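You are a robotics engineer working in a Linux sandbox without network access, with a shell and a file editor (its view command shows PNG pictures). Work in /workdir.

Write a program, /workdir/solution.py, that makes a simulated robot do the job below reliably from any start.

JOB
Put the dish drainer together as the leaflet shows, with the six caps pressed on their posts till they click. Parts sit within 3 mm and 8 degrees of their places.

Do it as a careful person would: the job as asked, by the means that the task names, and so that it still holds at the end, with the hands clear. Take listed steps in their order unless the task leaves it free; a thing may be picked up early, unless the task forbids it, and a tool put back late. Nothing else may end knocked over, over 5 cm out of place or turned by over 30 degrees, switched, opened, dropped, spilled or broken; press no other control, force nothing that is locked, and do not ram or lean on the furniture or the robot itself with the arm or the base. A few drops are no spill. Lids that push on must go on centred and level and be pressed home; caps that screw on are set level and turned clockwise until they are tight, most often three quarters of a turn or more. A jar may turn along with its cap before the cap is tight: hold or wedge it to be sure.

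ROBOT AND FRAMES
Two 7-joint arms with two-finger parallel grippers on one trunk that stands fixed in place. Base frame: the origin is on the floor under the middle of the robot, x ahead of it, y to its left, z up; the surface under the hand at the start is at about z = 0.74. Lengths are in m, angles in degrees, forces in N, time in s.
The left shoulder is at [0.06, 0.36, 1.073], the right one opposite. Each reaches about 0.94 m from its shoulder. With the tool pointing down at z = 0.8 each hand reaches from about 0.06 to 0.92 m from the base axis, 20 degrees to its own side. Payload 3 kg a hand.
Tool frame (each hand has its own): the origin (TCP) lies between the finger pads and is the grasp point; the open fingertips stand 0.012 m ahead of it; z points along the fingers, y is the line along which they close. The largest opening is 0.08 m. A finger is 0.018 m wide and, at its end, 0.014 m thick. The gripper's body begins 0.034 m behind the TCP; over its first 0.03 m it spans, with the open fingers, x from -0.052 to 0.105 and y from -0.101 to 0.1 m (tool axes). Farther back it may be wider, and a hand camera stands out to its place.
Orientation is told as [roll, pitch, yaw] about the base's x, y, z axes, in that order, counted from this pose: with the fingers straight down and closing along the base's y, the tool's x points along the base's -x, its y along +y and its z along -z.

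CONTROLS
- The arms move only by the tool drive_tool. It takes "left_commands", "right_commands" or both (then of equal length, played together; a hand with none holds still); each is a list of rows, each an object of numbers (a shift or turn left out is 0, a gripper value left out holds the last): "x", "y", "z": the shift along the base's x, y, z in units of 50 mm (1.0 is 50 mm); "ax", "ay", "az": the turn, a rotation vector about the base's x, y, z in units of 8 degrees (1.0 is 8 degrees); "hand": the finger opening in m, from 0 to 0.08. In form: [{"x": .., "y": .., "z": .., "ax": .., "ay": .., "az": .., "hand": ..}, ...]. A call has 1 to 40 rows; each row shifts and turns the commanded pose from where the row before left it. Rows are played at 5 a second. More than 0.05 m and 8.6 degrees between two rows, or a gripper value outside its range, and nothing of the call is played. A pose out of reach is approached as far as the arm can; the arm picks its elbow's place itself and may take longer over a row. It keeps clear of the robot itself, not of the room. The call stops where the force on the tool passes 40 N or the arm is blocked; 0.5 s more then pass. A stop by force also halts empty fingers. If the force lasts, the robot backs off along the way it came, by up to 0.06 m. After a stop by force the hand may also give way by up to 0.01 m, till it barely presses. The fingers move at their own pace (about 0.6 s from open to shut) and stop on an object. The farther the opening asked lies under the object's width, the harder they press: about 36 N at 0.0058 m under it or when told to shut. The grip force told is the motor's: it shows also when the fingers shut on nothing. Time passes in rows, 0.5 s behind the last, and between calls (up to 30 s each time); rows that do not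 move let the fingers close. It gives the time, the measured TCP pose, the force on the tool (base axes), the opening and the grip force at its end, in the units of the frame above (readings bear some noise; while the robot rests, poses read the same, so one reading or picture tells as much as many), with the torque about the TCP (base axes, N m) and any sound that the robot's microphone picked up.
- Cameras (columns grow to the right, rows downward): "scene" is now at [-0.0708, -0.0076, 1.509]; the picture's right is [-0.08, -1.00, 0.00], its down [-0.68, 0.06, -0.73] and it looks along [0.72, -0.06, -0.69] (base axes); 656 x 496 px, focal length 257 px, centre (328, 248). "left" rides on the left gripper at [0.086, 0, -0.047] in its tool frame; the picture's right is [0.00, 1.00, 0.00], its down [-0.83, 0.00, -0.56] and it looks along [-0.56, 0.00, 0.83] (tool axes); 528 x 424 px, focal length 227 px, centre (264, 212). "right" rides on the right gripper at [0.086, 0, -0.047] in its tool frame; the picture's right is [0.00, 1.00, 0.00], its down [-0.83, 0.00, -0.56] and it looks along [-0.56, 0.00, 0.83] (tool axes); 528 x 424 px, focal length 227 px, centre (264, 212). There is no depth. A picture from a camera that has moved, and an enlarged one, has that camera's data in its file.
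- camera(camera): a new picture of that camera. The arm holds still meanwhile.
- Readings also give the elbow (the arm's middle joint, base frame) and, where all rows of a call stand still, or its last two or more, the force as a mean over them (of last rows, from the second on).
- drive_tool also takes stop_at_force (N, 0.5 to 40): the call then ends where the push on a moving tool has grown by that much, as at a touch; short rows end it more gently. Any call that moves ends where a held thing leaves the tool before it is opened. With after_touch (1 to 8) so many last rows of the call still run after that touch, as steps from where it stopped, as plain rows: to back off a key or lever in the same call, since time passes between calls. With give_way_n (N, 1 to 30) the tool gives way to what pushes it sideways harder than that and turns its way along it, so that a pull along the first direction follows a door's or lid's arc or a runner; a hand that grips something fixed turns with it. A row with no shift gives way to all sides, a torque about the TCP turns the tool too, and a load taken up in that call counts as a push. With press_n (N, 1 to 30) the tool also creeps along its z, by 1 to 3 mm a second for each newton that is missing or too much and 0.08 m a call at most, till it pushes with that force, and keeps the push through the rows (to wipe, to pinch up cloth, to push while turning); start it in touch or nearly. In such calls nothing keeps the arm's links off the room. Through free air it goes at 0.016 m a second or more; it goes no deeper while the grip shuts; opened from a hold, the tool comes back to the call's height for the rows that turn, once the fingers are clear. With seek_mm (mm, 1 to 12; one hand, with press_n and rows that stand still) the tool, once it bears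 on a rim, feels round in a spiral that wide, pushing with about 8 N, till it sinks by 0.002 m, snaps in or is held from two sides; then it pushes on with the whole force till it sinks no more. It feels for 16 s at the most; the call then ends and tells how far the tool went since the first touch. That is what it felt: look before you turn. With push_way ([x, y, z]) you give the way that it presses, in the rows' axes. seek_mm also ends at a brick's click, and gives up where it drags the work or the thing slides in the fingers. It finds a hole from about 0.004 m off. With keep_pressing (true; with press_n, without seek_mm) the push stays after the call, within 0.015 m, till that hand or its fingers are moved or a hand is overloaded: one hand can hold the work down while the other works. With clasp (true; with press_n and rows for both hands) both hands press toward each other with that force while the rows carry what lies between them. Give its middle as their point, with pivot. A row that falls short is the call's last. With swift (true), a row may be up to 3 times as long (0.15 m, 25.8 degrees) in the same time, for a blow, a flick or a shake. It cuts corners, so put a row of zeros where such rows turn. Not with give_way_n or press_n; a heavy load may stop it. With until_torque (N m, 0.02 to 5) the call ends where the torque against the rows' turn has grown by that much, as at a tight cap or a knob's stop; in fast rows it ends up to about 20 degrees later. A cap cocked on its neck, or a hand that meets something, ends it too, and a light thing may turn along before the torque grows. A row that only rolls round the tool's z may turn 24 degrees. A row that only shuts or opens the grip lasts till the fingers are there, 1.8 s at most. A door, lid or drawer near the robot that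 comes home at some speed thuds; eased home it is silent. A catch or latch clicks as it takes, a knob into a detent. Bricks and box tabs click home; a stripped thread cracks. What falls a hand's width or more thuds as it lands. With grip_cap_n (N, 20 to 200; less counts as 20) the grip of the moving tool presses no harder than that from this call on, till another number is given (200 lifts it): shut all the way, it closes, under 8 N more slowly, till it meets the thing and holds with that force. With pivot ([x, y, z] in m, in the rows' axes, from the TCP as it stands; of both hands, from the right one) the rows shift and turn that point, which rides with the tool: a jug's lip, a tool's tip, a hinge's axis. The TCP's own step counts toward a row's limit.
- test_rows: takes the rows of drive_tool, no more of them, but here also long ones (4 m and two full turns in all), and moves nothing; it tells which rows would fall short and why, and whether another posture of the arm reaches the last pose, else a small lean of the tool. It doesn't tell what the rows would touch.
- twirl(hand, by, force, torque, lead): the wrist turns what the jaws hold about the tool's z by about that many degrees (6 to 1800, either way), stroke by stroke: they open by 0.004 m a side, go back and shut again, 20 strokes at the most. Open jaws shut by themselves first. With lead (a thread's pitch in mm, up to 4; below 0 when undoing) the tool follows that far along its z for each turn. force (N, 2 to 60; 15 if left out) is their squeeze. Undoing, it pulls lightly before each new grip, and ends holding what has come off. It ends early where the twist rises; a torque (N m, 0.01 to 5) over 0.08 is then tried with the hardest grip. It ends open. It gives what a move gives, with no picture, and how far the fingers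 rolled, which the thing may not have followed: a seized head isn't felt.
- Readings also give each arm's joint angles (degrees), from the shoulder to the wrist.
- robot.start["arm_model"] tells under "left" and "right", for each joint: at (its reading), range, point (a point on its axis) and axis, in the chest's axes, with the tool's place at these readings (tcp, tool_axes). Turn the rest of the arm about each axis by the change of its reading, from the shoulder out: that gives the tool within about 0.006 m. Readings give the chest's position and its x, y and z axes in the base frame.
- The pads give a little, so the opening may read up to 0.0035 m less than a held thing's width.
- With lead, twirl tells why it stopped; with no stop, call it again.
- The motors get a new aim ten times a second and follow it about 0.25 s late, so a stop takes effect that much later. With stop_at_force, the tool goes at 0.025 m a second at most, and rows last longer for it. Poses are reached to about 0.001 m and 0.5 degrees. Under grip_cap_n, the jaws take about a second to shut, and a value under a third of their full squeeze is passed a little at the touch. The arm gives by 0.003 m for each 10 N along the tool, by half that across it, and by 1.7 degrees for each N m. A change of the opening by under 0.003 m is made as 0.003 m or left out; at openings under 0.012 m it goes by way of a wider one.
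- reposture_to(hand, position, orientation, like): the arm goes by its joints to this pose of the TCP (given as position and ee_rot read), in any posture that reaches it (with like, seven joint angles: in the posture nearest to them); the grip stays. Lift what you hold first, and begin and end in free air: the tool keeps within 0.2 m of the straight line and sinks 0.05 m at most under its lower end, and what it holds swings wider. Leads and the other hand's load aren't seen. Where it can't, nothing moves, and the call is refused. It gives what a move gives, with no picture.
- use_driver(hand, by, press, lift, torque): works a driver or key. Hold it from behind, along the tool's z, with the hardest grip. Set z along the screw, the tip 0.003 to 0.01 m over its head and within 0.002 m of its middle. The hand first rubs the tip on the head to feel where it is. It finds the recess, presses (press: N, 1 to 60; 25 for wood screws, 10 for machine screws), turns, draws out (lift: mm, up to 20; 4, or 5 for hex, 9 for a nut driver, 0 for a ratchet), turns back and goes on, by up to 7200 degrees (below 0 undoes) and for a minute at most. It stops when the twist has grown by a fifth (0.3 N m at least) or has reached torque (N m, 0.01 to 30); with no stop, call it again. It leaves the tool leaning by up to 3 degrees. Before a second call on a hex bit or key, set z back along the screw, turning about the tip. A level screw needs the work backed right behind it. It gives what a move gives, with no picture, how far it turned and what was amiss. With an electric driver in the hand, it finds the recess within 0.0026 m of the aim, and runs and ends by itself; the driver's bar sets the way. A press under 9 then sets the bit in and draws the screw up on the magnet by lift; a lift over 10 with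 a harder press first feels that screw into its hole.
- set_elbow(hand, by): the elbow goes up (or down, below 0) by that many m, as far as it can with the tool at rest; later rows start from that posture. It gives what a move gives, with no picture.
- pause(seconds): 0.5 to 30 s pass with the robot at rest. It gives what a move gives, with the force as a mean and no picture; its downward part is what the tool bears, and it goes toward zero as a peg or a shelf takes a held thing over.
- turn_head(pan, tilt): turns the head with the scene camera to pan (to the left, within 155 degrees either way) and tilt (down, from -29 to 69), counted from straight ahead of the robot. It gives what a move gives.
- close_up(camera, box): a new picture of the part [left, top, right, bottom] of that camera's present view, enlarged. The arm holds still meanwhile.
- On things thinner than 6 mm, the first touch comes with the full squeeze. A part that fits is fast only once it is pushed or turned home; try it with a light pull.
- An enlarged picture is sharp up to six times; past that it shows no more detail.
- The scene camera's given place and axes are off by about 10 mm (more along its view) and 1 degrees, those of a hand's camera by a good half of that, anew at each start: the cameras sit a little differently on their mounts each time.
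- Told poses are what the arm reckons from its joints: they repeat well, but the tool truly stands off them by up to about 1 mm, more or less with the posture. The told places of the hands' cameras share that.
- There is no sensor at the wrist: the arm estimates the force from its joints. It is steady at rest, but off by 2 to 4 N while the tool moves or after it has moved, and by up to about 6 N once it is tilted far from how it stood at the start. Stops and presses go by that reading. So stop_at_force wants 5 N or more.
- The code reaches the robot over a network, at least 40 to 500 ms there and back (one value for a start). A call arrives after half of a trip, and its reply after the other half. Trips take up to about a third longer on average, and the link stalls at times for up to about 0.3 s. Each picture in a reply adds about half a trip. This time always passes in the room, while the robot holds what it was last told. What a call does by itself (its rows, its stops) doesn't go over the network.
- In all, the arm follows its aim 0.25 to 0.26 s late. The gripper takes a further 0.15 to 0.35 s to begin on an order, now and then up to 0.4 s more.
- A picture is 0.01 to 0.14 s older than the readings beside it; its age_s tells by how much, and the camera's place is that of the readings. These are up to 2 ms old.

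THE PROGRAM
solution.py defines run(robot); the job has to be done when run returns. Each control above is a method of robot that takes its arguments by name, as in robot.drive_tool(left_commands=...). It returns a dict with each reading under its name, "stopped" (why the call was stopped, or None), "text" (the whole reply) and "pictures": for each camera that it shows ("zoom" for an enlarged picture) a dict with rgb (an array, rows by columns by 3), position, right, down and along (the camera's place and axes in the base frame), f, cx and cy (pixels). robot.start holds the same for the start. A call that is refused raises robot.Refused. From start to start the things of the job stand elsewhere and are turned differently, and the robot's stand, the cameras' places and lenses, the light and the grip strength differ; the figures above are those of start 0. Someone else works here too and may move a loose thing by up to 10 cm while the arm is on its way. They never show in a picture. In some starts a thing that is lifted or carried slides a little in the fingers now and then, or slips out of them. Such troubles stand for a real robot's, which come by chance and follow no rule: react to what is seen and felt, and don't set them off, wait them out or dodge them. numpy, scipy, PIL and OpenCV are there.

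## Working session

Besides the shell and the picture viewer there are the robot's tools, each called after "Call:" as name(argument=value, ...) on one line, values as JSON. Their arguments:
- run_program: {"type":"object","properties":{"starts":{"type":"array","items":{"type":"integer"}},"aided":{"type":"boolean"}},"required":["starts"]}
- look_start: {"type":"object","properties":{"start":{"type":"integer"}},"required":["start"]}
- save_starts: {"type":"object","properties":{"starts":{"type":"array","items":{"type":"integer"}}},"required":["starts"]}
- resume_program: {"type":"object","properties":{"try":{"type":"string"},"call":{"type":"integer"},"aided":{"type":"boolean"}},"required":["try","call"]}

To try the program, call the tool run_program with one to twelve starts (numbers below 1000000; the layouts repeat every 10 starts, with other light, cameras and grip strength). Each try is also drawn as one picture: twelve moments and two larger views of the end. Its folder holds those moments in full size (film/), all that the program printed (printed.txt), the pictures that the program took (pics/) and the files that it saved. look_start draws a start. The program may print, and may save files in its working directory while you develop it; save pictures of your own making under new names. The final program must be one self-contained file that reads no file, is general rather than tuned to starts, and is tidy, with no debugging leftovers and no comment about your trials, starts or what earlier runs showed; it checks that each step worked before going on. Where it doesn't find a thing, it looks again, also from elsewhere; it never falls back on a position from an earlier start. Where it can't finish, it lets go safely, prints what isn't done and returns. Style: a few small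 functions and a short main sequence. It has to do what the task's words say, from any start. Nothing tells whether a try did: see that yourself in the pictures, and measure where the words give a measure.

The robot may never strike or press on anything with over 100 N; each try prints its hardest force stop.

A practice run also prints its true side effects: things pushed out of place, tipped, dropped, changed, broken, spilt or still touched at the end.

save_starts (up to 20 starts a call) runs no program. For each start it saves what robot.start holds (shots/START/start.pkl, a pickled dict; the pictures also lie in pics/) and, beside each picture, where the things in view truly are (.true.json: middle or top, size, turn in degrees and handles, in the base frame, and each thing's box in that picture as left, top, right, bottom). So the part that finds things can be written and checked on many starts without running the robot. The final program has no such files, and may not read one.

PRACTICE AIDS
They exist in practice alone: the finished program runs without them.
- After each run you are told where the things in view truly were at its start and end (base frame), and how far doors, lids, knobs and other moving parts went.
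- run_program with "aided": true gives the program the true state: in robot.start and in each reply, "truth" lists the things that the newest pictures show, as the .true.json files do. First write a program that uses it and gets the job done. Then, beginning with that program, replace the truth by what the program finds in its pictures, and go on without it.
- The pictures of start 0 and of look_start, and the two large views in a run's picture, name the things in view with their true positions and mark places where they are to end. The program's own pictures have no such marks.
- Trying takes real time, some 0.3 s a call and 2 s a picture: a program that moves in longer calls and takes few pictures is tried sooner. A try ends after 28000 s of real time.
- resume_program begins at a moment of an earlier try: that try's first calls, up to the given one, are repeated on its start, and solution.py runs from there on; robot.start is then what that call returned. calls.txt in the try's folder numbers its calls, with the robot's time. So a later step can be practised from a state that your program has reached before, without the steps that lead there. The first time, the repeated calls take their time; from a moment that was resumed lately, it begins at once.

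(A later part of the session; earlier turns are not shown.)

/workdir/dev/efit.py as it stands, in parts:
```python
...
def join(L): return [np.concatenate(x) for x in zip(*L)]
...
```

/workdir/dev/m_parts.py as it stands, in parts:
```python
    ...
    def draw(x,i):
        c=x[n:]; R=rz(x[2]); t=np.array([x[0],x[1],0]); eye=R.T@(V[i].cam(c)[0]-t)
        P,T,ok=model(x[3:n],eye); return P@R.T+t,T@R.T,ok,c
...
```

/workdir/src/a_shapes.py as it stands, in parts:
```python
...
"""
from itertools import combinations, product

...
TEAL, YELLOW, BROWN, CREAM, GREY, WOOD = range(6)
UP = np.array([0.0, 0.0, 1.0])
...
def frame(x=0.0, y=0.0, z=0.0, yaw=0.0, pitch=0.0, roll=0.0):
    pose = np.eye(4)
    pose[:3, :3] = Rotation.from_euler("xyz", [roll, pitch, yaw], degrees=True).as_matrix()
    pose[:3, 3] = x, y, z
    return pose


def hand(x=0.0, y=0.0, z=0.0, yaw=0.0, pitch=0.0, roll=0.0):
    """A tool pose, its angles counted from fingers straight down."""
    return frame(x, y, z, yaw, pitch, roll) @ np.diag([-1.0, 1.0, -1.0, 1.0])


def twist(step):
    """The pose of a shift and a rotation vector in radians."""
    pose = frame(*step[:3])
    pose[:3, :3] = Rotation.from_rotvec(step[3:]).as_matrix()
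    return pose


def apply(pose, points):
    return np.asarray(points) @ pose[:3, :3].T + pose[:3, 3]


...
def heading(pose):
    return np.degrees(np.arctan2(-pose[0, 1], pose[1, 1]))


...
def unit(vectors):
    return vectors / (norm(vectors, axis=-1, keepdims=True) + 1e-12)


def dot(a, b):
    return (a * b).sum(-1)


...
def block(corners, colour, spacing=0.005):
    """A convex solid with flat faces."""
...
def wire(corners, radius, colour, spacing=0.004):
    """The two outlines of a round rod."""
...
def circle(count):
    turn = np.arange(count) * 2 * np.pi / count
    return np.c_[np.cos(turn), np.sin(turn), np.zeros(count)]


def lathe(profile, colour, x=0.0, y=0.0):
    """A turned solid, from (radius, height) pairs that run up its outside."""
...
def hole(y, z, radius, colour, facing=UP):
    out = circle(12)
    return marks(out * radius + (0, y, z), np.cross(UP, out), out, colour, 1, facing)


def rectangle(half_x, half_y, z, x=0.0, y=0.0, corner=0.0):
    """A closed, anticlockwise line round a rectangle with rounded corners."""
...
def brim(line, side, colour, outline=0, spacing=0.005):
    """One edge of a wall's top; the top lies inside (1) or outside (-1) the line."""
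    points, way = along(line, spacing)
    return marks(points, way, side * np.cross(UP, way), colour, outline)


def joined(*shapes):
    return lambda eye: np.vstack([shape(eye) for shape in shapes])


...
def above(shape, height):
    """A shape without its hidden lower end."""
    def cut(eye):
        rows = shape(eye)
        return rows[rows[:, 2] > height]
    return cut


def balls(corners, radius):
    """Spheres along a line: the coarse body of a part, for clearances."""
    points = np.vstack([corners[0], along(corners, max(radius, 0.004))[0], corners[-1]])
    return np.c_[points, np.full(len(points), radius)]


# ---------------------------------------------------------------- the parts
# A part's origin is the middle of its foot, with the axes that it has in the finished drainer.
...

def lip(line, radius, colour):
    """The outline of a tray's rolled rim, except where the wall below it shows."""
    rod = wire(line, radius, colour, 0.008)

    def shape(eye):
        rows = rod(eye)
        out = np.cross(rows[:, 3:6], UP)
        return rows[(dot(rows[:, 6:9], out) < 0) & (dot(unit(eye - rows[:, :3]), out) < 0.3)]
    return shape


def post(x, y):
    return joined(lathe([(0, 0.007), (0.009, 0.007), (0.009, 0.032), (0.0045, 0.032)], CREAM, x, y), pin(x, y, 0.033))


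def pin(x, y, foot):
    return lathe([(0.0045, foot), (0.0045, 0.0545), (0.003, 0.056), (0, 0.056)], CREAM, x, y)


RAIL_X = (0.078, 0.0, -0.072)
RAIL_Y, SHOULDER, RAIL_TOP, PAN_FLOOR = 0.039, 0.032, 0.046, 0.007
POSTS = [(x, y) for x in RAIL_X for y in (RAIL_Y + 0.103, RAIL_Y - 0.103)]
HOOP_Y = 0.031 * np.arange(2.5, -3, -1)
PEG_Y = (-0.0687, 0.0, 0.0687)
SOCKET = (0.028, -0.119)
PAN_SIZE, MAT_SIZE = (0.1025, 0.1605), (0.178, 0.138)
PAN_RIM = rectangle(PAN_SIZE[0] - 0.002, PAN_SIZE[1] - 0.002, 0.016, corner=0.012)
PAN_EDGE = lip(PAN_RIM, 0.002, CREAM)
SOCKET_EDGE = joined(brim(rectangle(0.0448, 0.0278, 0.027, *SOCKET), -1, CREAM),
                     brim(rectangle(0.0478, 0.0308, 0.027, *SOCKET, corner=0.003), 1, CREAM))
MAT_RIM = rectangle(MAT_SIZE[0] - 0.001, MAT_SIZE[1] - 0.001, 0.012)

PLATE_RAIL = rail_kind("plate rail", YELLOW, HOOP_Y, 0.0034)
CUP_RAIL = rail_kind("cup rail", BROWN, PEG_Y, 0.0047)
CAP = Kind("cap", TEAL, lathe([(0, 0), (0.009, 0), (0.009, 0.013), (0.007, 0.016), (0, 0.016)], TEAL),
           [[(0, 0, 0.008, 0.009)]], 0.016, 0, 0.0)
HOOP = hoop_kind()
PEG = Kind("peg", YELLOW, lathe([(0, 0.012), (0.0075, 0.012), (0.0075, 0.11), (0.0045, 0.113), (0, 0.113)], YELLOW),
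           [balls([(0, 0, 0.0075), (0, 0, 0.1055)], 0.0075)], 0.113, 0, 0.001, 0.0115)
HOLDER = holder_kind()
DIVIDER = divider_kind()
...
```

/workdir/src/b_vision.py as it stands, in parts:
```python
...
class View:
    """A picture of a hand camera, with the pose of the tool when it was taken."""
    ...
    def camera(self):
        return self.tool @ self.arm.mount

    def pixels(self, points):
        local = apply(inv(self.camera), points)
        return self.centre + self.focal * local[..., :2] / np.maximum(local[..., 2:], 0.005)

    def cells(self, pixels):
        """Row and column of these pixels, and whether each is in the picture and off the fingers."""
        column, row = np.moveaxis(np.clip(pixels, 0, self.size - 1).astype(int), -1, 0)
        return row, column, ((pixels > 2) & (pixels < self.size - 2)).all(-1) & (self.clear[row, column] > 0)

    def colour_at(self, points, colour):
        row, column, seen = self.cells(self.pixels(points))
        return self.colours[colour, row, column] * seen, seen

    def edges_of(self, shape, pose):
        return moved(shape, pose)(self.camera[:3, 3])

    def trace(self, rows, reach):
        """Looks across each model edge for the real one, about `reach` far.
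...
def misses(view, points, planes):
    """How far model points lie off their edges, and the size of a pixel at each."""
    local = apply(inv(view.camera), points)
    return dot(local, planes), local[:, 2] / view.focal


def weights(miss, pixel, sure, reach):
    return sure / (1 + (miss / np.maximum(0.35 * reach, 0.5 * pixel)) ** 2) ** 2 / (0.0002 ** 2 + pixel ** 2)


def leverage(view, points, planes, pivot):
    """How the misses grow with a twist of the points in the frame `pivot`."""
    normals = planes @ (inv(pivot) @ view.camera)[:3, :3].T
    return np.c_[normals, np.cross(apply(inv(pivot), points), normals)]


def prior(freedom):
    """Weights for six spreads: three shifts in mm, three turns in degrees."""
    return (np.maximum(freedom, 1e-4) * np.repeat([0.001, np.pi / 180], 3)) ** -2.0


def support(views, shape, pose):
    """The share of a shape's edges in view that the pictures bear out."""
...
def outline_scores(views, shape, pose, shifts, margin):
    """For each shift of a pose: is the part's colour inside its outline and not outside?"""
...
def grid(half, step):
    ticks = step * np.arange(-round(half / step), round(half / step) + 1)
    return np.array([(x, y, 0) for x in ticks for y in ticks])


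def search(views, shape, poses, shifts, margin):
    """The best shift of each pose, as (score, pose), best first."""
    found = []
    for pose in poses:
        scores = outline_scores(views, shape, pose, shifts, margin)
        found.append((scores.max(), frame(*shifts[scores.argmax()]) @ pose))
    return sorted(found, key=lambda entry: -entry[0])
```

```bash
cd /workdir; python3 - <<'E'
s=open('src/a_shapes.py').read()
a=s.index('# ---------------------------------------------------------------- the parts')
s=s[:a]+'''def lip(line, radius, colour):
    """The outline of a tray's rolled rim, except where the wall below it shows."""
    rod = wire(line, radius, colour, 0.008)

    def shape(eye):
        rows = rod(eye)
        out = np.cross(rows[:, 3:6], UP)
        return rows[(dot(rows[:, 6:9], out) < 0) & (dot(unit(eye - rows[:, :3]), out) < 0.3)]
    return shape


# ---------------------------------------------------------------- the parts
# A part's origin is the middle of its foot, with the axes that it has in the finished drainer:
# x runs from the cup rail back to the plate rails, y along the rails, away from the socket.

RAIL_X = (0.078, 0.0, -0.072)
RAIL_Y, SHOULDER, RAIL_TOP, PAN_FLOOR = 0.039, 0.032, 0.046, 0.007
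POSTS = [(x, y) for x in RAIL_X for y in (RAIL_Y + 0.103, RAIL_Y - 0.103)]
HOOP_Y = 0.031 * np.arange(2.5, -3, -1)
PEG_Y = (-0.0687, 0.0, 0.0687)
SOCKET = (0.028, -0.1197)
PAN_RIM = rectangle(0.103, 0.1552, 0.019, y=0.0015, corner=0.012)
MAT_RIM = rectangle(0.169, 0.1372, 0.0117)


@dataclass(eq=False)
class Kind:
    name: str
    colour: int
    shape: object           # its edges
    body: np.ndarray        # spheres that fill it
    height: float
    period: int             # it looks the same after this turn about z; 0 if it is round
    freedom: tuple          # how far it may stand off a guess: mm along, degrees about x, y, z
    foot: float = TABLE + 0.004     # how high its foot is while it waits to be used
    hidden: float = -1.0    # so much of it is hidden in its stand or its hole
    lead: float = 0.0       # how deep it goes in, from the first touch
    drop: float = 0.0       # how far above its place it may be let go
    grips: tuple = ()
    outline: object = None  # the edges to search for, where they are others


@dataclass(eq=False)
class Grip:
    pose: np.ndarray        # of the tool, in the part's frame
    width: float
    opening: float
    cost: float = 0.0


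def tip_depth(pitch):
    """How far the fingertips reach below the grasp point."""
    return 0.012 * np.cos(np.radians(pitch)) + 0.009 * abs(np.sin(np.radians(pitch)))


def rail_kind(name, colour, holes, radius):
    bores = [(y, radius) for y in holes] + [(y, 0.0048) for y in (-0.103, 0.103)]
    shape = joined(block(list(product((-0.011, 0.011), (-0.115, 0.115), (0, 0.014))), colour, 0.007),
                   *(hole(y, 0.014, r, colour) for y, r in bores))
    body = np.vstack([balls([(x, -0.108, 0.007), (x, 0.108, 0.007)], 0.007) for x in (-0.004, 0.004)])
    grips = [Grip(hand(0, y, 0.0025 + tip_depth(pitch), -90, pitch), 0.022, 0.038, abs(y - 0.025) * 50)
             for y in (0.025, 0.012, 0.038) for pitch in (0, 10, -10, 20)]
    return Kind(name, colour, shape, body, 0.014, 180, (5, 5, 2, 0, 0, 3), lead=0.024, grips=grips)


def cap_kind():
    shape = lathe([(0, 0), (0.009, 0), (0.009, 0.013), (0.007, 0.016), (0, 0.016)], TEAL)
    grips = [Grip(hand(0, 0, 0.003 + tip_depth(pitch), 0, pitch), 0.018, 0.032) for pitch in range(-24, 37, 6)]
    return Kind("cap", TEAL, shape, np.array([(0, 0, 0.008, 0.009)]), 0.016, 0, (5, 5, 3, 0, 0, 0),
                lead=0.010, grips=grips)


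def hoop_kind():
    bend = np.radians(np.linspace(0, 90, 10))
    half = [(0.039, 0, 0.018)] + [(0.0175 + 0.0215 * np.cos(a), 0, 0.067 + 0.0215 * np.sin(a)) for a in bend]
    line = half + [(-x, y, z) for x, y, z in half[::-1]]
    collar = [(0, 0.012), (0.006, 0.012), (0.006, 0.015), (0.0045, 0.0165)]
    shape = joined(wire(line, 0.0035, TEAL), *(lathe(collar, TEAL, x) for x in (-0.039, 0.039)))
    body = np.vstack([balls(line, 0.0035)] + [balls([(x, 0, 0.003), (x, 0, 0.014)], 0.003) for x in (-0.039, 0.039)])
    grips = [Grip(frame(z=0.0885, roll=roll) @ hand(pitch=pitch), 0.007, 0.024)
             for roll in range(-28, 29, 7) for pitch in range(-21, 22, 7)]
    return Kind("hoop", TEAL, shape, body, 0.092, 180, (5, 5, 1, 2, 0.3, 3), TABLE + 0.005, 0.0115, 0.012, grips=grips)


def peg_kind():
    shape = lathe([(0, 0.012), (0.0075, 0.012), (0.0075, 0.11), (0.0045, 0.113), (0, 0.113)], YELLOW)
    grips = [Grip(hand(0, 0, 0.098, 0, pitch), 0.015, 0.03) for pitch in range(-30, 31, 6)]
    return Kind("peg", YELLOW, shape, balls([(0, 0, 0.0075), (0, 0, 0.1055)], 0.0075), 0.113, 0, (5, 5, 1, 2, 2, 0),
                TABLE + 0.005, 0.0115, 0.012, grips=grips)


def holder_kind():
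    shape = joined(block(np.vstack([rectangle(0.044, 0.027, z, corner=0.004)[1:] for z in (0, 0.085)]), TEAL),
                   brim(rectangle(0.0415, 0.0245, 0.085, corner=0.002), -1, TEAL))
    body = np.vstack([balls(rectangle(0.041, 0.024, z), 0.003) for z in np.linspace(0.003, 0.082, 8)])
    grips = [Grip(hand(0, 0, z, 0, pitch), 0.054, 0.072, (z - 0.078) * 100)
             for z in (0.078, 0.083) for pitch in range(-35, 36, 7)]
    grips += [Grip(hand(0.0427, 0, 0.079, yaw, pitch), 0.003, 0.016, 2)
              for yaw in (-90, 90) for pitch in range(-28, 29, 7)]
    return Kind("holder", TEAL, shape, body, 0.085, 180, (5, 5, 1, 0, 0, 5), lead=0.020, drop=0.012, grips=grips)


def divider_kind():
    face = [(0.023, 0), (0.023, 0.085), (0.014, 0.101)]
    shape = block([(x, side * y, z) for x in (-0.002, 0.002) for side in (-1, 1) for y, z in face], CREAM, 0.003)
    body = np.vstack([balls([(0, y, 0.002), (0, y, 0.099 if abs(y) < 0.02 else 0.085)], 0.002)
                      for y in (-0.021, -0.011, 0, 0.011, 0.021)])
    grips = [Grip(hand(0, 0, 0.082, 0, pitch), 0.046, 0.062) for pitch in range(-35, 36, 7)]
    return Kind("divider", CREAM, shape, body, 0.101, 180, (5, 5, 1, 1, 2, 3), hidden=0.022, lead=0.082, drop=0.03,
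                grips=grips)


def pin(x, y, foot):
    return lathe([(0.0045, foot), (0.0045, 0.0545), (0.003, 0.056), (0, 0.056)], CREAM, x, y)


def post(x, y):
    return joined(lathe([(0, 0.007), (0.009, 0.007), (0.009, 0.032), (0.0045, 0.032)], CREAM, x, y), pin(x, y, 0.033))


def pan_kind():
    socket = joined(brim(rectangle(0.0448, 0.0277, 0.0272, *SOCKET), -1, CREAM),
                    brim(rectangle(0.048, 0.0309, 0.0272, *SOCKET, corner=0.003), 1, CREAM))
    body = np.vstack([balls(PAN_RIM, 0.002), balls(rectangle(0.046, 0.029, 0.025, *SOCKET), 0.002)]
                     + [balls([(x, y, 0.012), (x, y, 0.024)], 0.009) for x, y in POSTS]
                     + [balls([(x, y, 0.034), (x, y, 0.0515)], 0.0045) for x, y in POSTS])
    return Kind("pan", CREAM, joined(socket, *(post(x, y) for x, y in POSTS)), body, 0.02, 360, (5, 5, 1, 0, 0, 3),
                TABLE, outline=lip(PAN_RIM, 0.002, CREAM))


PLATE_RAIL = rail_kind("plate rail", YELLOW, HOOP_Y, 0.0034)
CUP_RAIL = rail_kind("cup rail", BROWN, PEG_Y, 0.0047)
CAP, HOOP, PEG, HOLDER, DIVIDER, PAN = cap_kind(), hoop_kind(), peg_kind(), holder_kind(), divider_kind(), pan_kind()
MAT = Kind("mat", GREY, lip(MAT_RIM, 0.001, GREY), balls(MAT_RIM, 0.002), 0.013, 180, (5, 5, 0, 0, 0, 3), TABLE)
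'''
s=s.replace('from itertools import combinations, product','from dataclasses import dataclass\nfrom itertools import product')
open('src/a_shapes.py','w').write(s)
E
cat > src/c_arm.py <<'E'


# ---------------------------------------------------------------- the arms

MOUNT = frame(0.0857, 0, -0.0476, pitch=-34.26) @ frame(yaw=90)
PALM = np.array([((-0.022, -0.102, -0.060), (0.022, 0.102, -0.034)),
                 ((-0.032, -0.102, -0.100), (0.032, 0.102, -0.060)),
                 ((-0.052, -0.018, -0.085), (-0.020, 0.018, -0.038)),
                 ((0.020, -0.020, -0.110), (0.100, 0.020, -0.060)),
                 ((0.066, -0.021, -0.075), (0.105, 0.021, -0.034)),
                 ((-0.050, -0.050, -0.260), (0.050, 0.050, -0.100))])
FINGER = np.array([((-0.009, 0.000, -0.007), (0.009, 0.0155, 0.012)),
                   ((-0.011, 0.006, -0.017), (0.011, 0.022, -0.007)),
                   ((-0.012, 0.010, -0.036), (0.012, 0.029, -0.017))])
PALM_CORNERS = np.array([corner for box in PALM for corner in product(*box.T)])


class Trouble(Exception):
    """A step did not go as planned."""


def finger_boxes(opening):
    boxes = FINGER + (0, opening / 2, 0)
    return np.vstack([boxes, np.sort(boxes * (1, -1, 1), axis=1)])


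def step_between(start, end):
    """The shift and the rotation vector, in degrees, from one pose to another."""
    return end[:3, 3] - start[:3, 3], Rotation.from_matrix(end[:3, :3] @ start[:3, :3].T).as_rotvec(degrees=True)


def between(start, end, share):
    shift, turn = step_between(start, end)
    pose = frame(*start[:3, 3] + share * shift)
    pose[:3, :3] = Rotation.from_rotvec(share * turn, degrees=True).as_matrix() @ start[:3, :3]
    return pose


def distance(a, b):
    return norm(a[:3, 3] - b[:3, 3])


class Arm:
    """One arm: its readings, its commanded pose (`aim`), its camera and what it holds."""

    def __init__(self, robot, name, side):
        self.robot, self.name, self.side = robot, name, side
        self.shoulder = np.array([0.06, 0.36 * side, 1.073])
        self.home = hand(0.40, 0.42 * side, 1.02)
        self.mount, self.bias = MOUNT, np.zeros(3)
        self.load = self.grip = self.hold = None
        self.note(robot.start)
        self.aim, self.opening = self.pose, 0.08

    def note(self, reply):
        roll, pitch, yaw = reply[f"{self.name}_ee_rot"]
        self.pose = hand(*reply[f"{self.name}_position"] + self.bias, yaw, pitch, roll)
        self.width, self.text = reply[f"{self.name}_width"], reply["text"]

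    def drive(self, *poses, pace=0.04, **options):
        """Moves through these poses, `pace` m a row. True if it got to the last."""
        rows, last = [], self.aim
        for pose in poses:
            shift, turn = step_between(last, pose)
            count = int(max(norm(shift) / pace, norm(turn) / 7.5)) + 1
            values = np.r_[shift / 0.05, turn / 8] / count
            rows += [dict(zip(("x", "y", "z", "ax", "ay", "az"), values.tolist()), hand=self.opening)] * count
            last = pose
        rows.append({"hand": self.opening})
        for first in range(0, len(rows), 40):
            reply = self.robot.drive_tool(**{f"{self.name}_commands": rows[first:first + 40]}, **options)
            self.note(reply)
            if reply["stopped"]:
                self.aim = self.pose
                return False
        self.aim = last
        return True

    def fingers(self, opening):
        self.opening = opening
        self.drive(self.aim, self.aim)

    def holding(self):
        return self.load is not None and self.width > max(0.0012, self.grip.width - 0.005)

    def look(self, point=None, zoom=1.0):
        """A picture, enlarged around a point if one is given. It also tells where the tool is."""
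        if point is None:
            picture = self.robot.camera(camera=self.name)["pictures"][self.name]
        else:
            whole = self.robot.start["pictures"][self.name]
            size = np.array(whole["rgb"].shape[1::-1])
            local = apply(inv(self.pose @ self.mount), point)
            half = size / 2 / zoom
            centre = np.clip(size / 2 + whole["f"] * local[:2] / max(local[2], 0.01), half, size - half)
            box = np.r_[centre - half, centre + half].round().astype(int).tolist()
            picture = self.robot.close_up(camera=self.name, box=box)["pictures"]["zoom"]
        view = View(picture, self)
        self.bias = self.bias + view.tool[:3, 3] - self.pose[:3, 3]
        self.pose = view.tool
        self.aim = between(self.aim, self.pose, 0.4 if distance(self.aim, self.pose) < 0.002 else 1.0)
        return view

    def wrist(self, pose):
        """Where the wrist's middle is, with the arm stretched toward this tool pose."""
        flange = apply(pose, (0, 0, -0.207))
        back = self.shoulder - flange
        return flange + 0.088 * unit(back - pose[:3, 2] * (back @ pose[:3, 2]))

    def spare_reach(self, pose):
        return 0.7194 - norm(self.wrist(pose) - self.shoulder)

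    def wound(self, pose):
        """The angle of the last joint at this tool pose; it can go from -209 to 119."""
        x, y, _ = self.wrist(pose) - self.shoulder
        return (self.side * (heading(pose) - np.degrees(np.arctan2(y, x))) + 225) % 360 - 225

    def reaches(self, pose, spare=0.006):
        return self.spare_reach(pose) > spare and -188 < self.wound(pose) < 98

    def room(self, pose, opening, obstacles):
        """The least gap between the hand at this pose and the table or the spheres given."""
        local = apply(inv(pose), obstacles[:, :3])
        near = norm(local - (0, 0, -0.06), axis=1) < 0.17
        boxes, points = np.vstack([PALM, finger_boxes(opening)]), local[near, None]
        gaps = norm(np.maximum(np.maximum(boxes[:, 0] - points, points - boxes[:, 1]), 0), axis=2) - obstacles[near, 3:]
        wrist = norm(obstacles[:, :3] - self.wrist(pose), axis=1) - obstacles[:, 3] - 0.07
        return min(gaps.min(initial=0.03), wrist.min(initial=0.03), apply(pose, PALM_CORNERS)[:, 2].min() - TABLE - 0.006)
E
cat > dev/build.sh <<'E'
#!/bin/bash
# build.sh [hookfile...] : concatenates src into solution.py, optionally with dev hooks
cd /workdir
cat src/[a-z]_*.py > solution.py
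for h in "$@"; do cat dev/$h.py >> solution.py; done
python3 -m py_compile solution.py && wc -l solution.py
E
chmod +x dev/build.sh
```

```text
(no output)
```

```bash
cd /workdir; cat > src/d_find.py <<'E'


# ---------------------------------------------------------------- finding parts

@dataclass(eq=False)
class Part:
    kind: Kind
    pose: np.ndarray
    place: np.ndarray = None    # its pose in the pan's frame, once it is put in

    @property
    def shape(self):
        return above(self.kind.shape, self.kind.hidden)

    @property
    def middle(self):
        return apply(self.pose, (0, 0, self.kind.height / 2))

    @property
    def body(self):
        return body_at(self.kind, self.pose)


def body_at(kind, pose):
    return np.c_[apply(pose, kind.body[:, :3]), kind.body[:, 3]]


def gap(body, other):
    """The least gap between two sets of spheres."""
    apart, nearest = cKDTree(other[:, :3]).query(body[:, :3], k=[1, 2, 3, 4][:len(other)])
    return (apart - other[nearest, 3] - body[:, 3:]).min()


def outline_of(kind):
    return kind.outline or above(kind.shape, kind.hidden)


def margin_of(kind):
    return 0.004 if kind in (PAN, MAT) else 0.0025


def settle(views, kind, pose):
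    """A rough pose made exact, and how well the pictures bear it out, from 0 to 1."""
    for shape in filter(None, (kind.outline, above(kind.shape, kind.hidden))):
        pose, edges = fit(views, shape, pose, kind.freedom)
    colour = outline_scores(views, outline_of(kind), pose, np.zeros((1, 3)), margin_of(kind))[0]
    return pose, np.sqrt(edges * max(colour, 0) / 0.8)


def guesses(views, kind, spots, attitude):
    """Rough poses with their scores: the best in each small tile that has the right colour."""
    core = kind.body[kind.body[:, 2] > kind.hidden, :3] * (0.97, 0.97, 1)
    core = apply(attitude, core[np.linspace(0, len(core) - 1, min(len(core), 12)).astype(int)])
    match, seen = np.sum([view.colour_at(spots[:, None] + core, kind.colour) for view in views], axis=(0, 3))
    spots = spots[match > 0.5 * np.maximum(seen, 0.5 * len(core))]
    tiles, found = np.round(spots / 0.02), []
    for tile in np.unique(tiles, axis=0):
        inside = spots[(tiles == tile).all(1)]
        found += search(views, outline_of(kind), [frame(*inside[0]) @ attitude], inside - inside[0], margin_of(kind))
    return found


def find(views, kind, centre, half, yaws, count=1, others=()):
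    """Up to `count` parts of a kind within `half` of a point, apart from the others given."""
    spots = grid(half, 0.003) + (*centre[:2], 0)
    rough = [guess for yaw in yaws for guess in guesses(views, kind, spots, frame(z=kind.foot, yaw=yaw))]
    tried, fitted = [], []
    for score, pose in sorted(rough, key=lambda guess: -guess[0]):
        if score > 0.1 and len(tried) < 3 * count + 3 and all(distance(pose, other) > 0.012 for other in tried):
            tried.append(pose)
            fitted.append(settle(views, kind, pose))
    found = []
    for pose, sure in sorted(fitted, key=lambda entry: -entry[1]):
        if sure > 0.35 and all(gap(body_at(kind, pose), other.body) > -0.002 for other in [*found, *others]):
            found.append(Part(kind, pose))
    return found[:count]


def near_guess(views, kind, pose, half=0.012):
    """Like `settle`, for a pose that may be some millimetres and degrees off."""
    poses = [pose @ frame(yaw=yaw) for yaw in ((0, -3, 3) if kind.period else (0,))]
    return settle(views, kind, search(views, outline_of(kind), poses, grid(half, 0.0015), margin_of(kind))[0][1])


def adjust(arm, parts, sightings):
    """Moves the camera's mount and the parts until all edges seen agree."""
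    damping = np.concatenate([prior((5, 5, 5, 1, 1, 1))] + [prior(part.kind.freedom) for part in parts])
    for reach in np.geomspace(0.02, 0.0006, 8):
        matrix, pull = np.diag(damping), np.zeros(len(damping))
        for view, number, local, planes, sure in sightings:
            points = apply(parts[number].pose, local)
            miss, pixel = misses(view, points, planes)
            lever = np.zeros((len(points), len(parts) + 1, 6))
            lever[:, 0] = -leverage(view, points, planes, view.camera)
            lever[:, number + 1] = leverage(view, points, planes, parts[number].pose)
            lever = lever.reshape(len(points), -1)
            weighted = lever.T * weights(miss, pixel, sure, reach)
            matrix, pull = matrix + weighted @ lever, pull + weighted @ miss
        steps = -np.linalg.solve(matrix, pull).reshape(-1, 6)
        arm.mount = arm.mount @ twist(steps[0])
        for part, step in zip(parts, steps[1:]):
            part.pose = part.pose @ twist(step)


def calibrate(arm, views, parts):
    """Finds how the camera sits on the hand from views of the same parts from several sides."""
    for half in (0.015, 0.003):
        sightings = []
        for view, (number, part) in product(views, enumerate(parts)):
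            pose, sure = near_guess([view], part.kind, part.pose, half)
            if sure > 0.4:
                points, planes, each = view.trace(view.edges_of(part.shape, pose), 0.0008)
                sightings.append((view, number, apply(inv(pose), points), planes, each))
        adjust(arm, parts, sightings)
    if np.mean([support(views, part.shape, part.pose) for part in parts]) < 0.4:
        raise Trouble(f"the {arm.name} camera's pictures do not agree")
E
cat > dev/stub.py <<'E'
import sys,types,pickle,glob,json,time,numpy as np,cv2
exec(''.join(open(f).read() for f in sorted(glob.glob('/workdir/src/[a-z]_*.py'))),globals())
np.set_printoptions(precision=2,suppress=True,linewidth=180)
def mkarm(cal=(0,)*6,w=.08):
    c=np.array(cal)*1e-3
    return types.SimpleNamespace(mount=MOUNT@twist(np.r_[c[:3],-c[3:]]),width=w,name='x')
exec(open('/workdir/dev/draw.py').read(),globals())
E
cat > dev/draw.py <<'E'
def overlay(v,items,k=1):
    im=np.clip(v.rgb[:,:,::-1],0,255).astype(np.uint8); im=cv2.resize(im,None,fx=k,fy=k,interpolation=cv2.INTER_CUBIC)
    for shape,pose in items:
        r=v.edges_of(shape,pose); uv=v.pixels(r[:,:3]); uv=uv[v.cells(uv)[2]]
        for u in uv: cv2.circle(im,(int(u[0]*k*16-8),int(u[1]*k*16-8)),11,(255,0,255),-1,cv2.LINE_AA,4)
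    return np.ascontiguousarray(im[::-1,::-1])
def sheet(ims,cols=3,out='/workdir/pics/t.png'):
    ims=list(ims)
    while len(ims)%cols: ims.append(ims[0]*0)
    cv2.imwrite(out,np.vstack([np.hstack(ims[i:i+cols]) for i in range(0,len(ims),cols)]))
def desc(p): return np.r_[p[:3,3]*1e3,Rotation.from_matrix(p[:3,:3]).as_euler('xyz',degrees=True)]
E
cat > dev/t3.py <<'E'
exec(open('/workdir/dev/stub.py').read())
ims=[]
for s in map(int,sys.argv[1].split(',')):
    st=pickle.load(open(f'shots/{s}/start.pkl','rb'))
    for h,kinds,c in (('left',((PLATE_RAIL,2),(CUP_RAIL,1),(PEG,3),(HOLDER,1),(DIVIDER,1),(MAT,1),(PAN,1)),(.75,.2)),('right',((HOOP,6),(CAP,6),(MAT,1)),(.75,-.35))):
        v=View(st['pictures'][h],mkarm()); items=[]; found=[]
        for k,n in kinds:
            t=time.time()
            yaws=(0,) if not k.period else range(0,180,10) if k is HOLDER else np.arange(-9,10,3)+90*(k is HOOP)
            ps=find([v],k,c,.3,yaws,n,[p for p in found if p.kind not in (MAT,PAN)] if k not in (MAT,PAN) else ()); found+=ps
            print(s,k.name,len(ps),[(round(settle([v],k,p.pose)[1],2)) for p in ps],round(time.time()-t,1))
            items+=[(p.shape,p.pose) for p in ps]
        ims.append(overlay(v,items))
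sheet(ims[0::2]+ims[1::2])
E
python3 dev/t3.py 0,1,5
```

```text
0 plate rail 2 [np.float64(0.65), np.float64(0.49)] 1.4
0 cup rail 1 [np.float64(0.8)] 0.9
0 peg 3 [np.float64(0.65), np.float64(0.64), np.float64(0.63)] 0.4
0 holder 1 [np.float64(0.54)] 2.0
0 divider 1 [np.float64(0.63)] 6.3
0 mat 1 [np.float64(0.68)] 1.3
0 pan 1 [np.float64(0.45)] 7.5
0 hoop 6 [np.float64(0.76), np.float64(0.74), np.float64(0.73), np.float64(0.69), np.float64(0.65), np.float64(0.67)] 1.8
0 cap 6 [np.float64(0.86), np.float64(0.84), np.float64(0.84), np.float64(0.82), np.float64(0.74), np.float64(0.74)] 0.7
0 mat 1 [np.float64(0.57)] 2.5
1 plate rail 2 [np.float64(0.48), np.float64(0.43)] 1.4
1 cup rail 1 [np.float64(0.69)] 1.0
1 peg 3 [np.float64(0.37), np.float64(0.37), np.float64(0.36)] 0.4
1 holder 1 [np.float64(0.75)] 2.7
1 divider 1 [np.float64(0.64)] 7.5
1 mat 1 [np.float64(0.61)] 1.0
1 pan 1 [np.float64(0.49)] 6.2
1 hoop 6 [np.float64(0.82), np.float64(0.8), np.float64(0.79), np.float64(0.76), np.float64(0.72), np.float64(0.48)] 1.4
1 cap 6 [np.float64(0.88), np.float64(0.86), np.float64(0.86), np.float64(0.87), np.float64(0.75), np.float64(0.72)] 0.4
1 mat 1 [np.float64(0.66)] 1.4
5 plate rail 0 [] 1.0
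5 cup rail 1 [np.float64(0.61)] 1.0
5 peg 2 [np.float64(0.37), np.float64(0.36)] 0.5
5 holder 0 [] 1.8
5 divider 1 [np.float64(0.6)] 7.0
5 mat 1 [np.float64(0.73)] 1.6
5 pan 1 [np.float64(0.67)] 9.1
5 hoop 5 [np.float64(0.76), np.float64(0.58), np.float64(0.58), np.float64(0.6), np.float64(0.58)] 1.3
5 cap 6 [np.float64(0.86), np.float64(0.86), np.float64(0.85), np.float64(0.85), np.float64(0.83), np.float64(0.78)] 0.7
5 mat 1 [np.float64(0.54)] 1.6
```

View /workdir/pics/t.png

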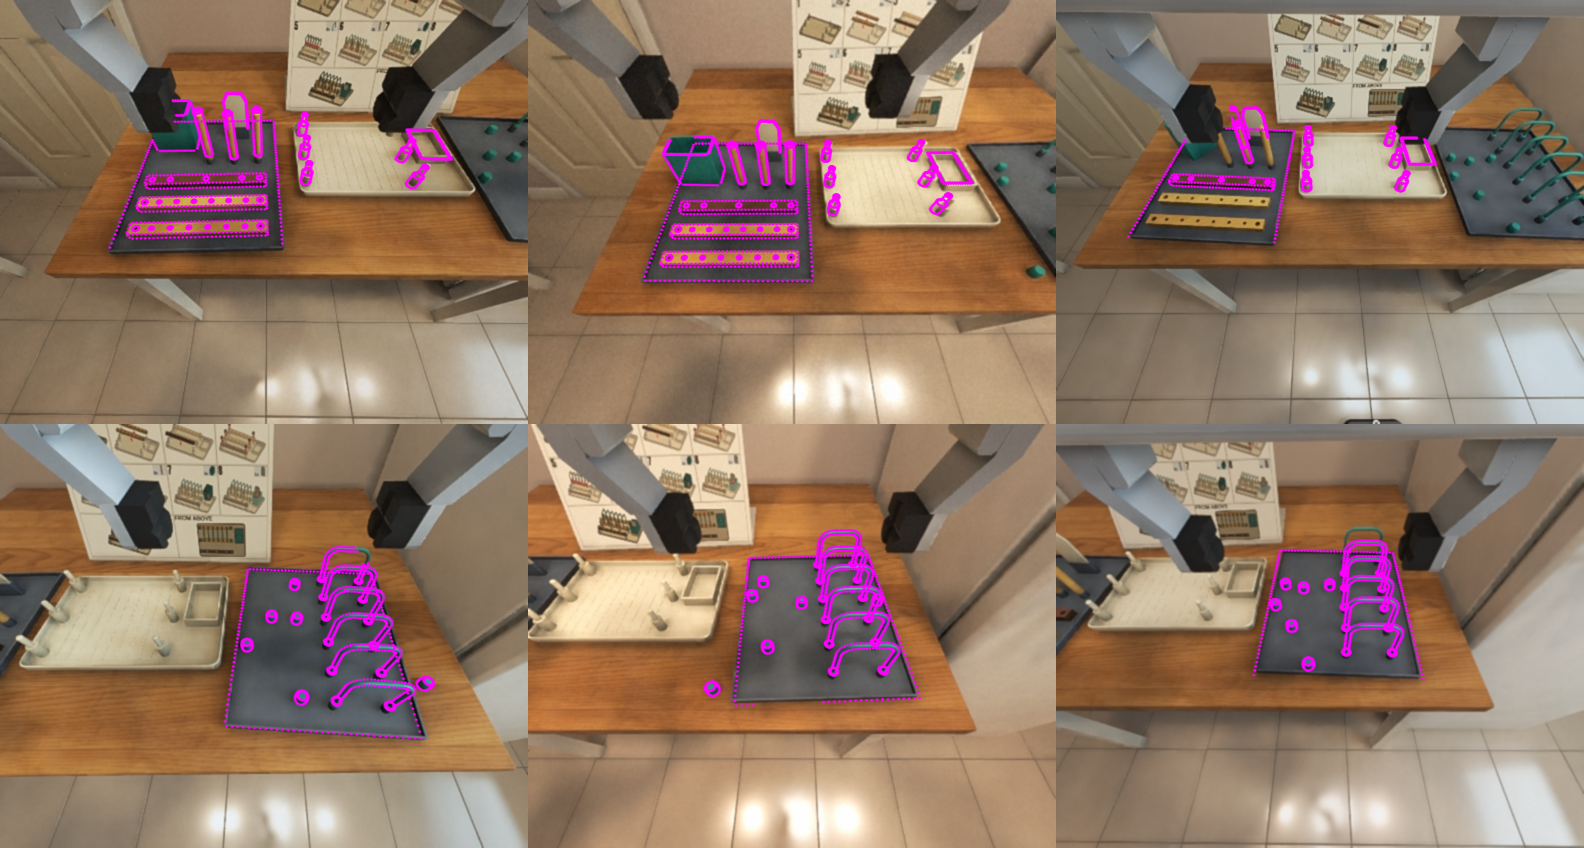

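```bash
cd /workdir; cat > dev/t4.py <<'E'
exec(open('/workdir/dev/stub.py').read())
def col(v,P):
    r,c,s=v.cells(v.pixels(np.array(P))); x=np.log(v.rgb[r[s],c[s]]+4)
    if not len(x): return np.zeros(3)
    return np.median(np.c_[x[:,0]-x[:,1],x[:,1]-x[:,2],x[:,1]],0)
for s in range(20):
    st=pickle.load(open(f'shots/{s}/start.pkl','rb'))
    v=View(st['pictures']['left'],mkarm())
    cup=find([v],CUP_RAIL,(.73,.3),.25,np.arange(-6,7,3))
    if not cup: print(s,'no cup'); continue
    P=cup[0].pose; ys=np.linspace(-.1,.1,40)
    line=lambda x,z,y=0: apply(P,[(x,yy+y,z) for yy in ys])
    print(s,'plate',col(v,line(-.108,.014)),'side',col(v,line(-.119,.007)),'cup',col(v,line(0,.014)),'mat',col(v,line(-.085,0)),'table',col(v,line(-.1,0,-.33)),'pan',col(v,line(.07,0,-.33)))
E
python3 dev/t4.py
```

```text
0 plate [0.32 0.73 4.83] side [0.33 0.8  3.92] cup [0.48 0.44 4.2 ] mat [0.08 0.1  4.12] table [0.43 0.64 4.64] pan [0.07 0.19 5.27]
1 plate [0.34 0.75 4.92] side [0.35 0.74 4.39] cup [0.48 0.42 4.1 ] mat [0.01 0.02 4.26] table [0.45 0.61 4.69] pan [0.07 0.19 5.42]
2 plate [0.36 0.75 4.97] side [0.33 0.47 4.15] cup [0.48 0.4  3.95] mat [0.06 0.03 4.27] table [0.47 0.54 4.57] pan [0.1  0.21 5.39]
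3 plate [0.33 0.77 4.99] side [0.33 0.71 4.56] cup [0.47 0.41 3.95] mat [0.04 0.04 4.3 ] table [0.43 0.58 4.62] pan [0.07 0.18 5.36]
4 plate [0.29 0.74 5.11] side [0.2  0.28 4.33] cup [0.46 0.41 4.06] mat [0.04 0.03 4.35] table [0.34 0.63 5.11] pan [0.08 0.21 5.4 ]
5 plate [0.26 0.7  4.94] side [0.26 0.47 3.91] cup [0.43 0.36 4.13] mat [0.11 0.17 4.32] table [0.39 0.54 4.59] pan [0.02 0.12 5.34]
6 plate [0.27 0.7  5.05] side [0.14 0.21 4.26] cup [0.42 0.36 4.04] mat [-0.01  0.    4.28] table [0.37 0.53 4.72] pan [0.04 0.14 5.43]
7 plate [0.38 0.76 4.91] side [0.39 0.76 4.51] cup [0.51 0.43 4.07] mat [0.05 0.04 4.17] table [0.47 0.58 4.61] pan [0.09 0.2  5.37]
8 plate [0.28 0.67 4.81] side [0.22 0.45 4.09] cup [0.43 0.37 4.23] mat [0.19 0.34 4.45] table [0.37 0.56 4.65] pan [0.01 0.15 5.32]
9 plate [0.23 0.73 5.17] side [0.22 0.59 5.08] cup [0.48 0.38 4.14] mat [ 0.01 -0.    4.44] table [0.39 0.61 4.89] pan [0.06 0.16 5.32]
10 plate [0.22 0.71 5.15] side [0.2  0.49 4.87] cup [0.44 0.4  4.16] mat [-0.02  0.    4.5 ] table [0.36 0.52 4.86] pan [0.04 0.16 5.4 ]
11 plate [0.39 0.7  4.72] side [0.4  0.72 3.93] cup [0.5  0.4  3.96] mat [ 0.07 -0.    3.99] table [0.48 0.58 4.58] pan [0.11 0.21 5.25]
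12 plate [0.2  0.62 5.24] side [0.27 0.67 4.83] cup [0.47 0.34 4.48] mat [0.16 0.39 4.93] table [0.42 0.55 4.8 ] pan [0.07 0.12 5.43]
13 plate [0.22 0.64 5.03] side [0.12 0.19 4.12] cup [0.4  0.35 4.08] mat [-0.03 -0.04  4.22] table [0.33 0.51 4.86] pan [0.03 0.08 5.35]
14 plate [0.27 0.74 5.11] side [0.03 0.05 4.39] cup [0.48 0.44 3.85] mat [0.03 0.05 4.26] table [0.39 0.6  4.91] pan [0.07 0.17 5.4 ]
15 plate [0.28 0.64 5.04] side [0.32 0.72 4.35] cup [0.42 0.32 4.25] mat [ 0.01 -0.04  4.3 ] table [0.38 0.5  4.72] pan [0.05 0.12 5.44]
16 plate [0.37 0.76 5.12] side [0.41 0.72 4.38] cup [0.55 0.44 4.34] mat [0.23 0.23 4.48] table [0.48 0.66 4.88] pan [0.1  0.22 5.46]
17 plate [0.27 0.72 4.98] side [0.31 0.65 4.14] cup [0.41 0.37 4.04] mat [-0.02 -0.    4.15] table [0.37 0.57 4.61] pan [0.05 0.16 5.3 ]
18 plate [0.29 0.66 5.02] side [0.32 0.57 4.22] cup [0.45 0.32 4.06] mat [ 0.01 -0.06  4.27] table [0.4  0.5  4.76] pan [0.06 0.11 5.37]
19 plate [0.29 0.67 5.14] side [0.36 0.66 4.18] cup [0.46 0.31 4.35] mat [0.27 0.55 5.15] table [0. 0. 0.] pan [0.1  0.17 5.35]
```

```bash
cd /workdir; cat > dev/t5.py <<'E'
exec(open('/workdir/dev/stub.py').read())
ims=[]
for s in (1,4,5,11,12,16):
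    st=pickle.load(open(f'shots/{s}/start.pkl','rb'))
    v=View(st['pictures']['left'],mkarm())
    im=(np.dstack([v.colours[CREAM],v.colours[YELLOW],v.colours[BROWN]])*255).astype(np.uint8)
    ims.append(im[::-1,::-1])
sheet(ims)
E
python3 dev/t5.py
```

```text
(no output)
```

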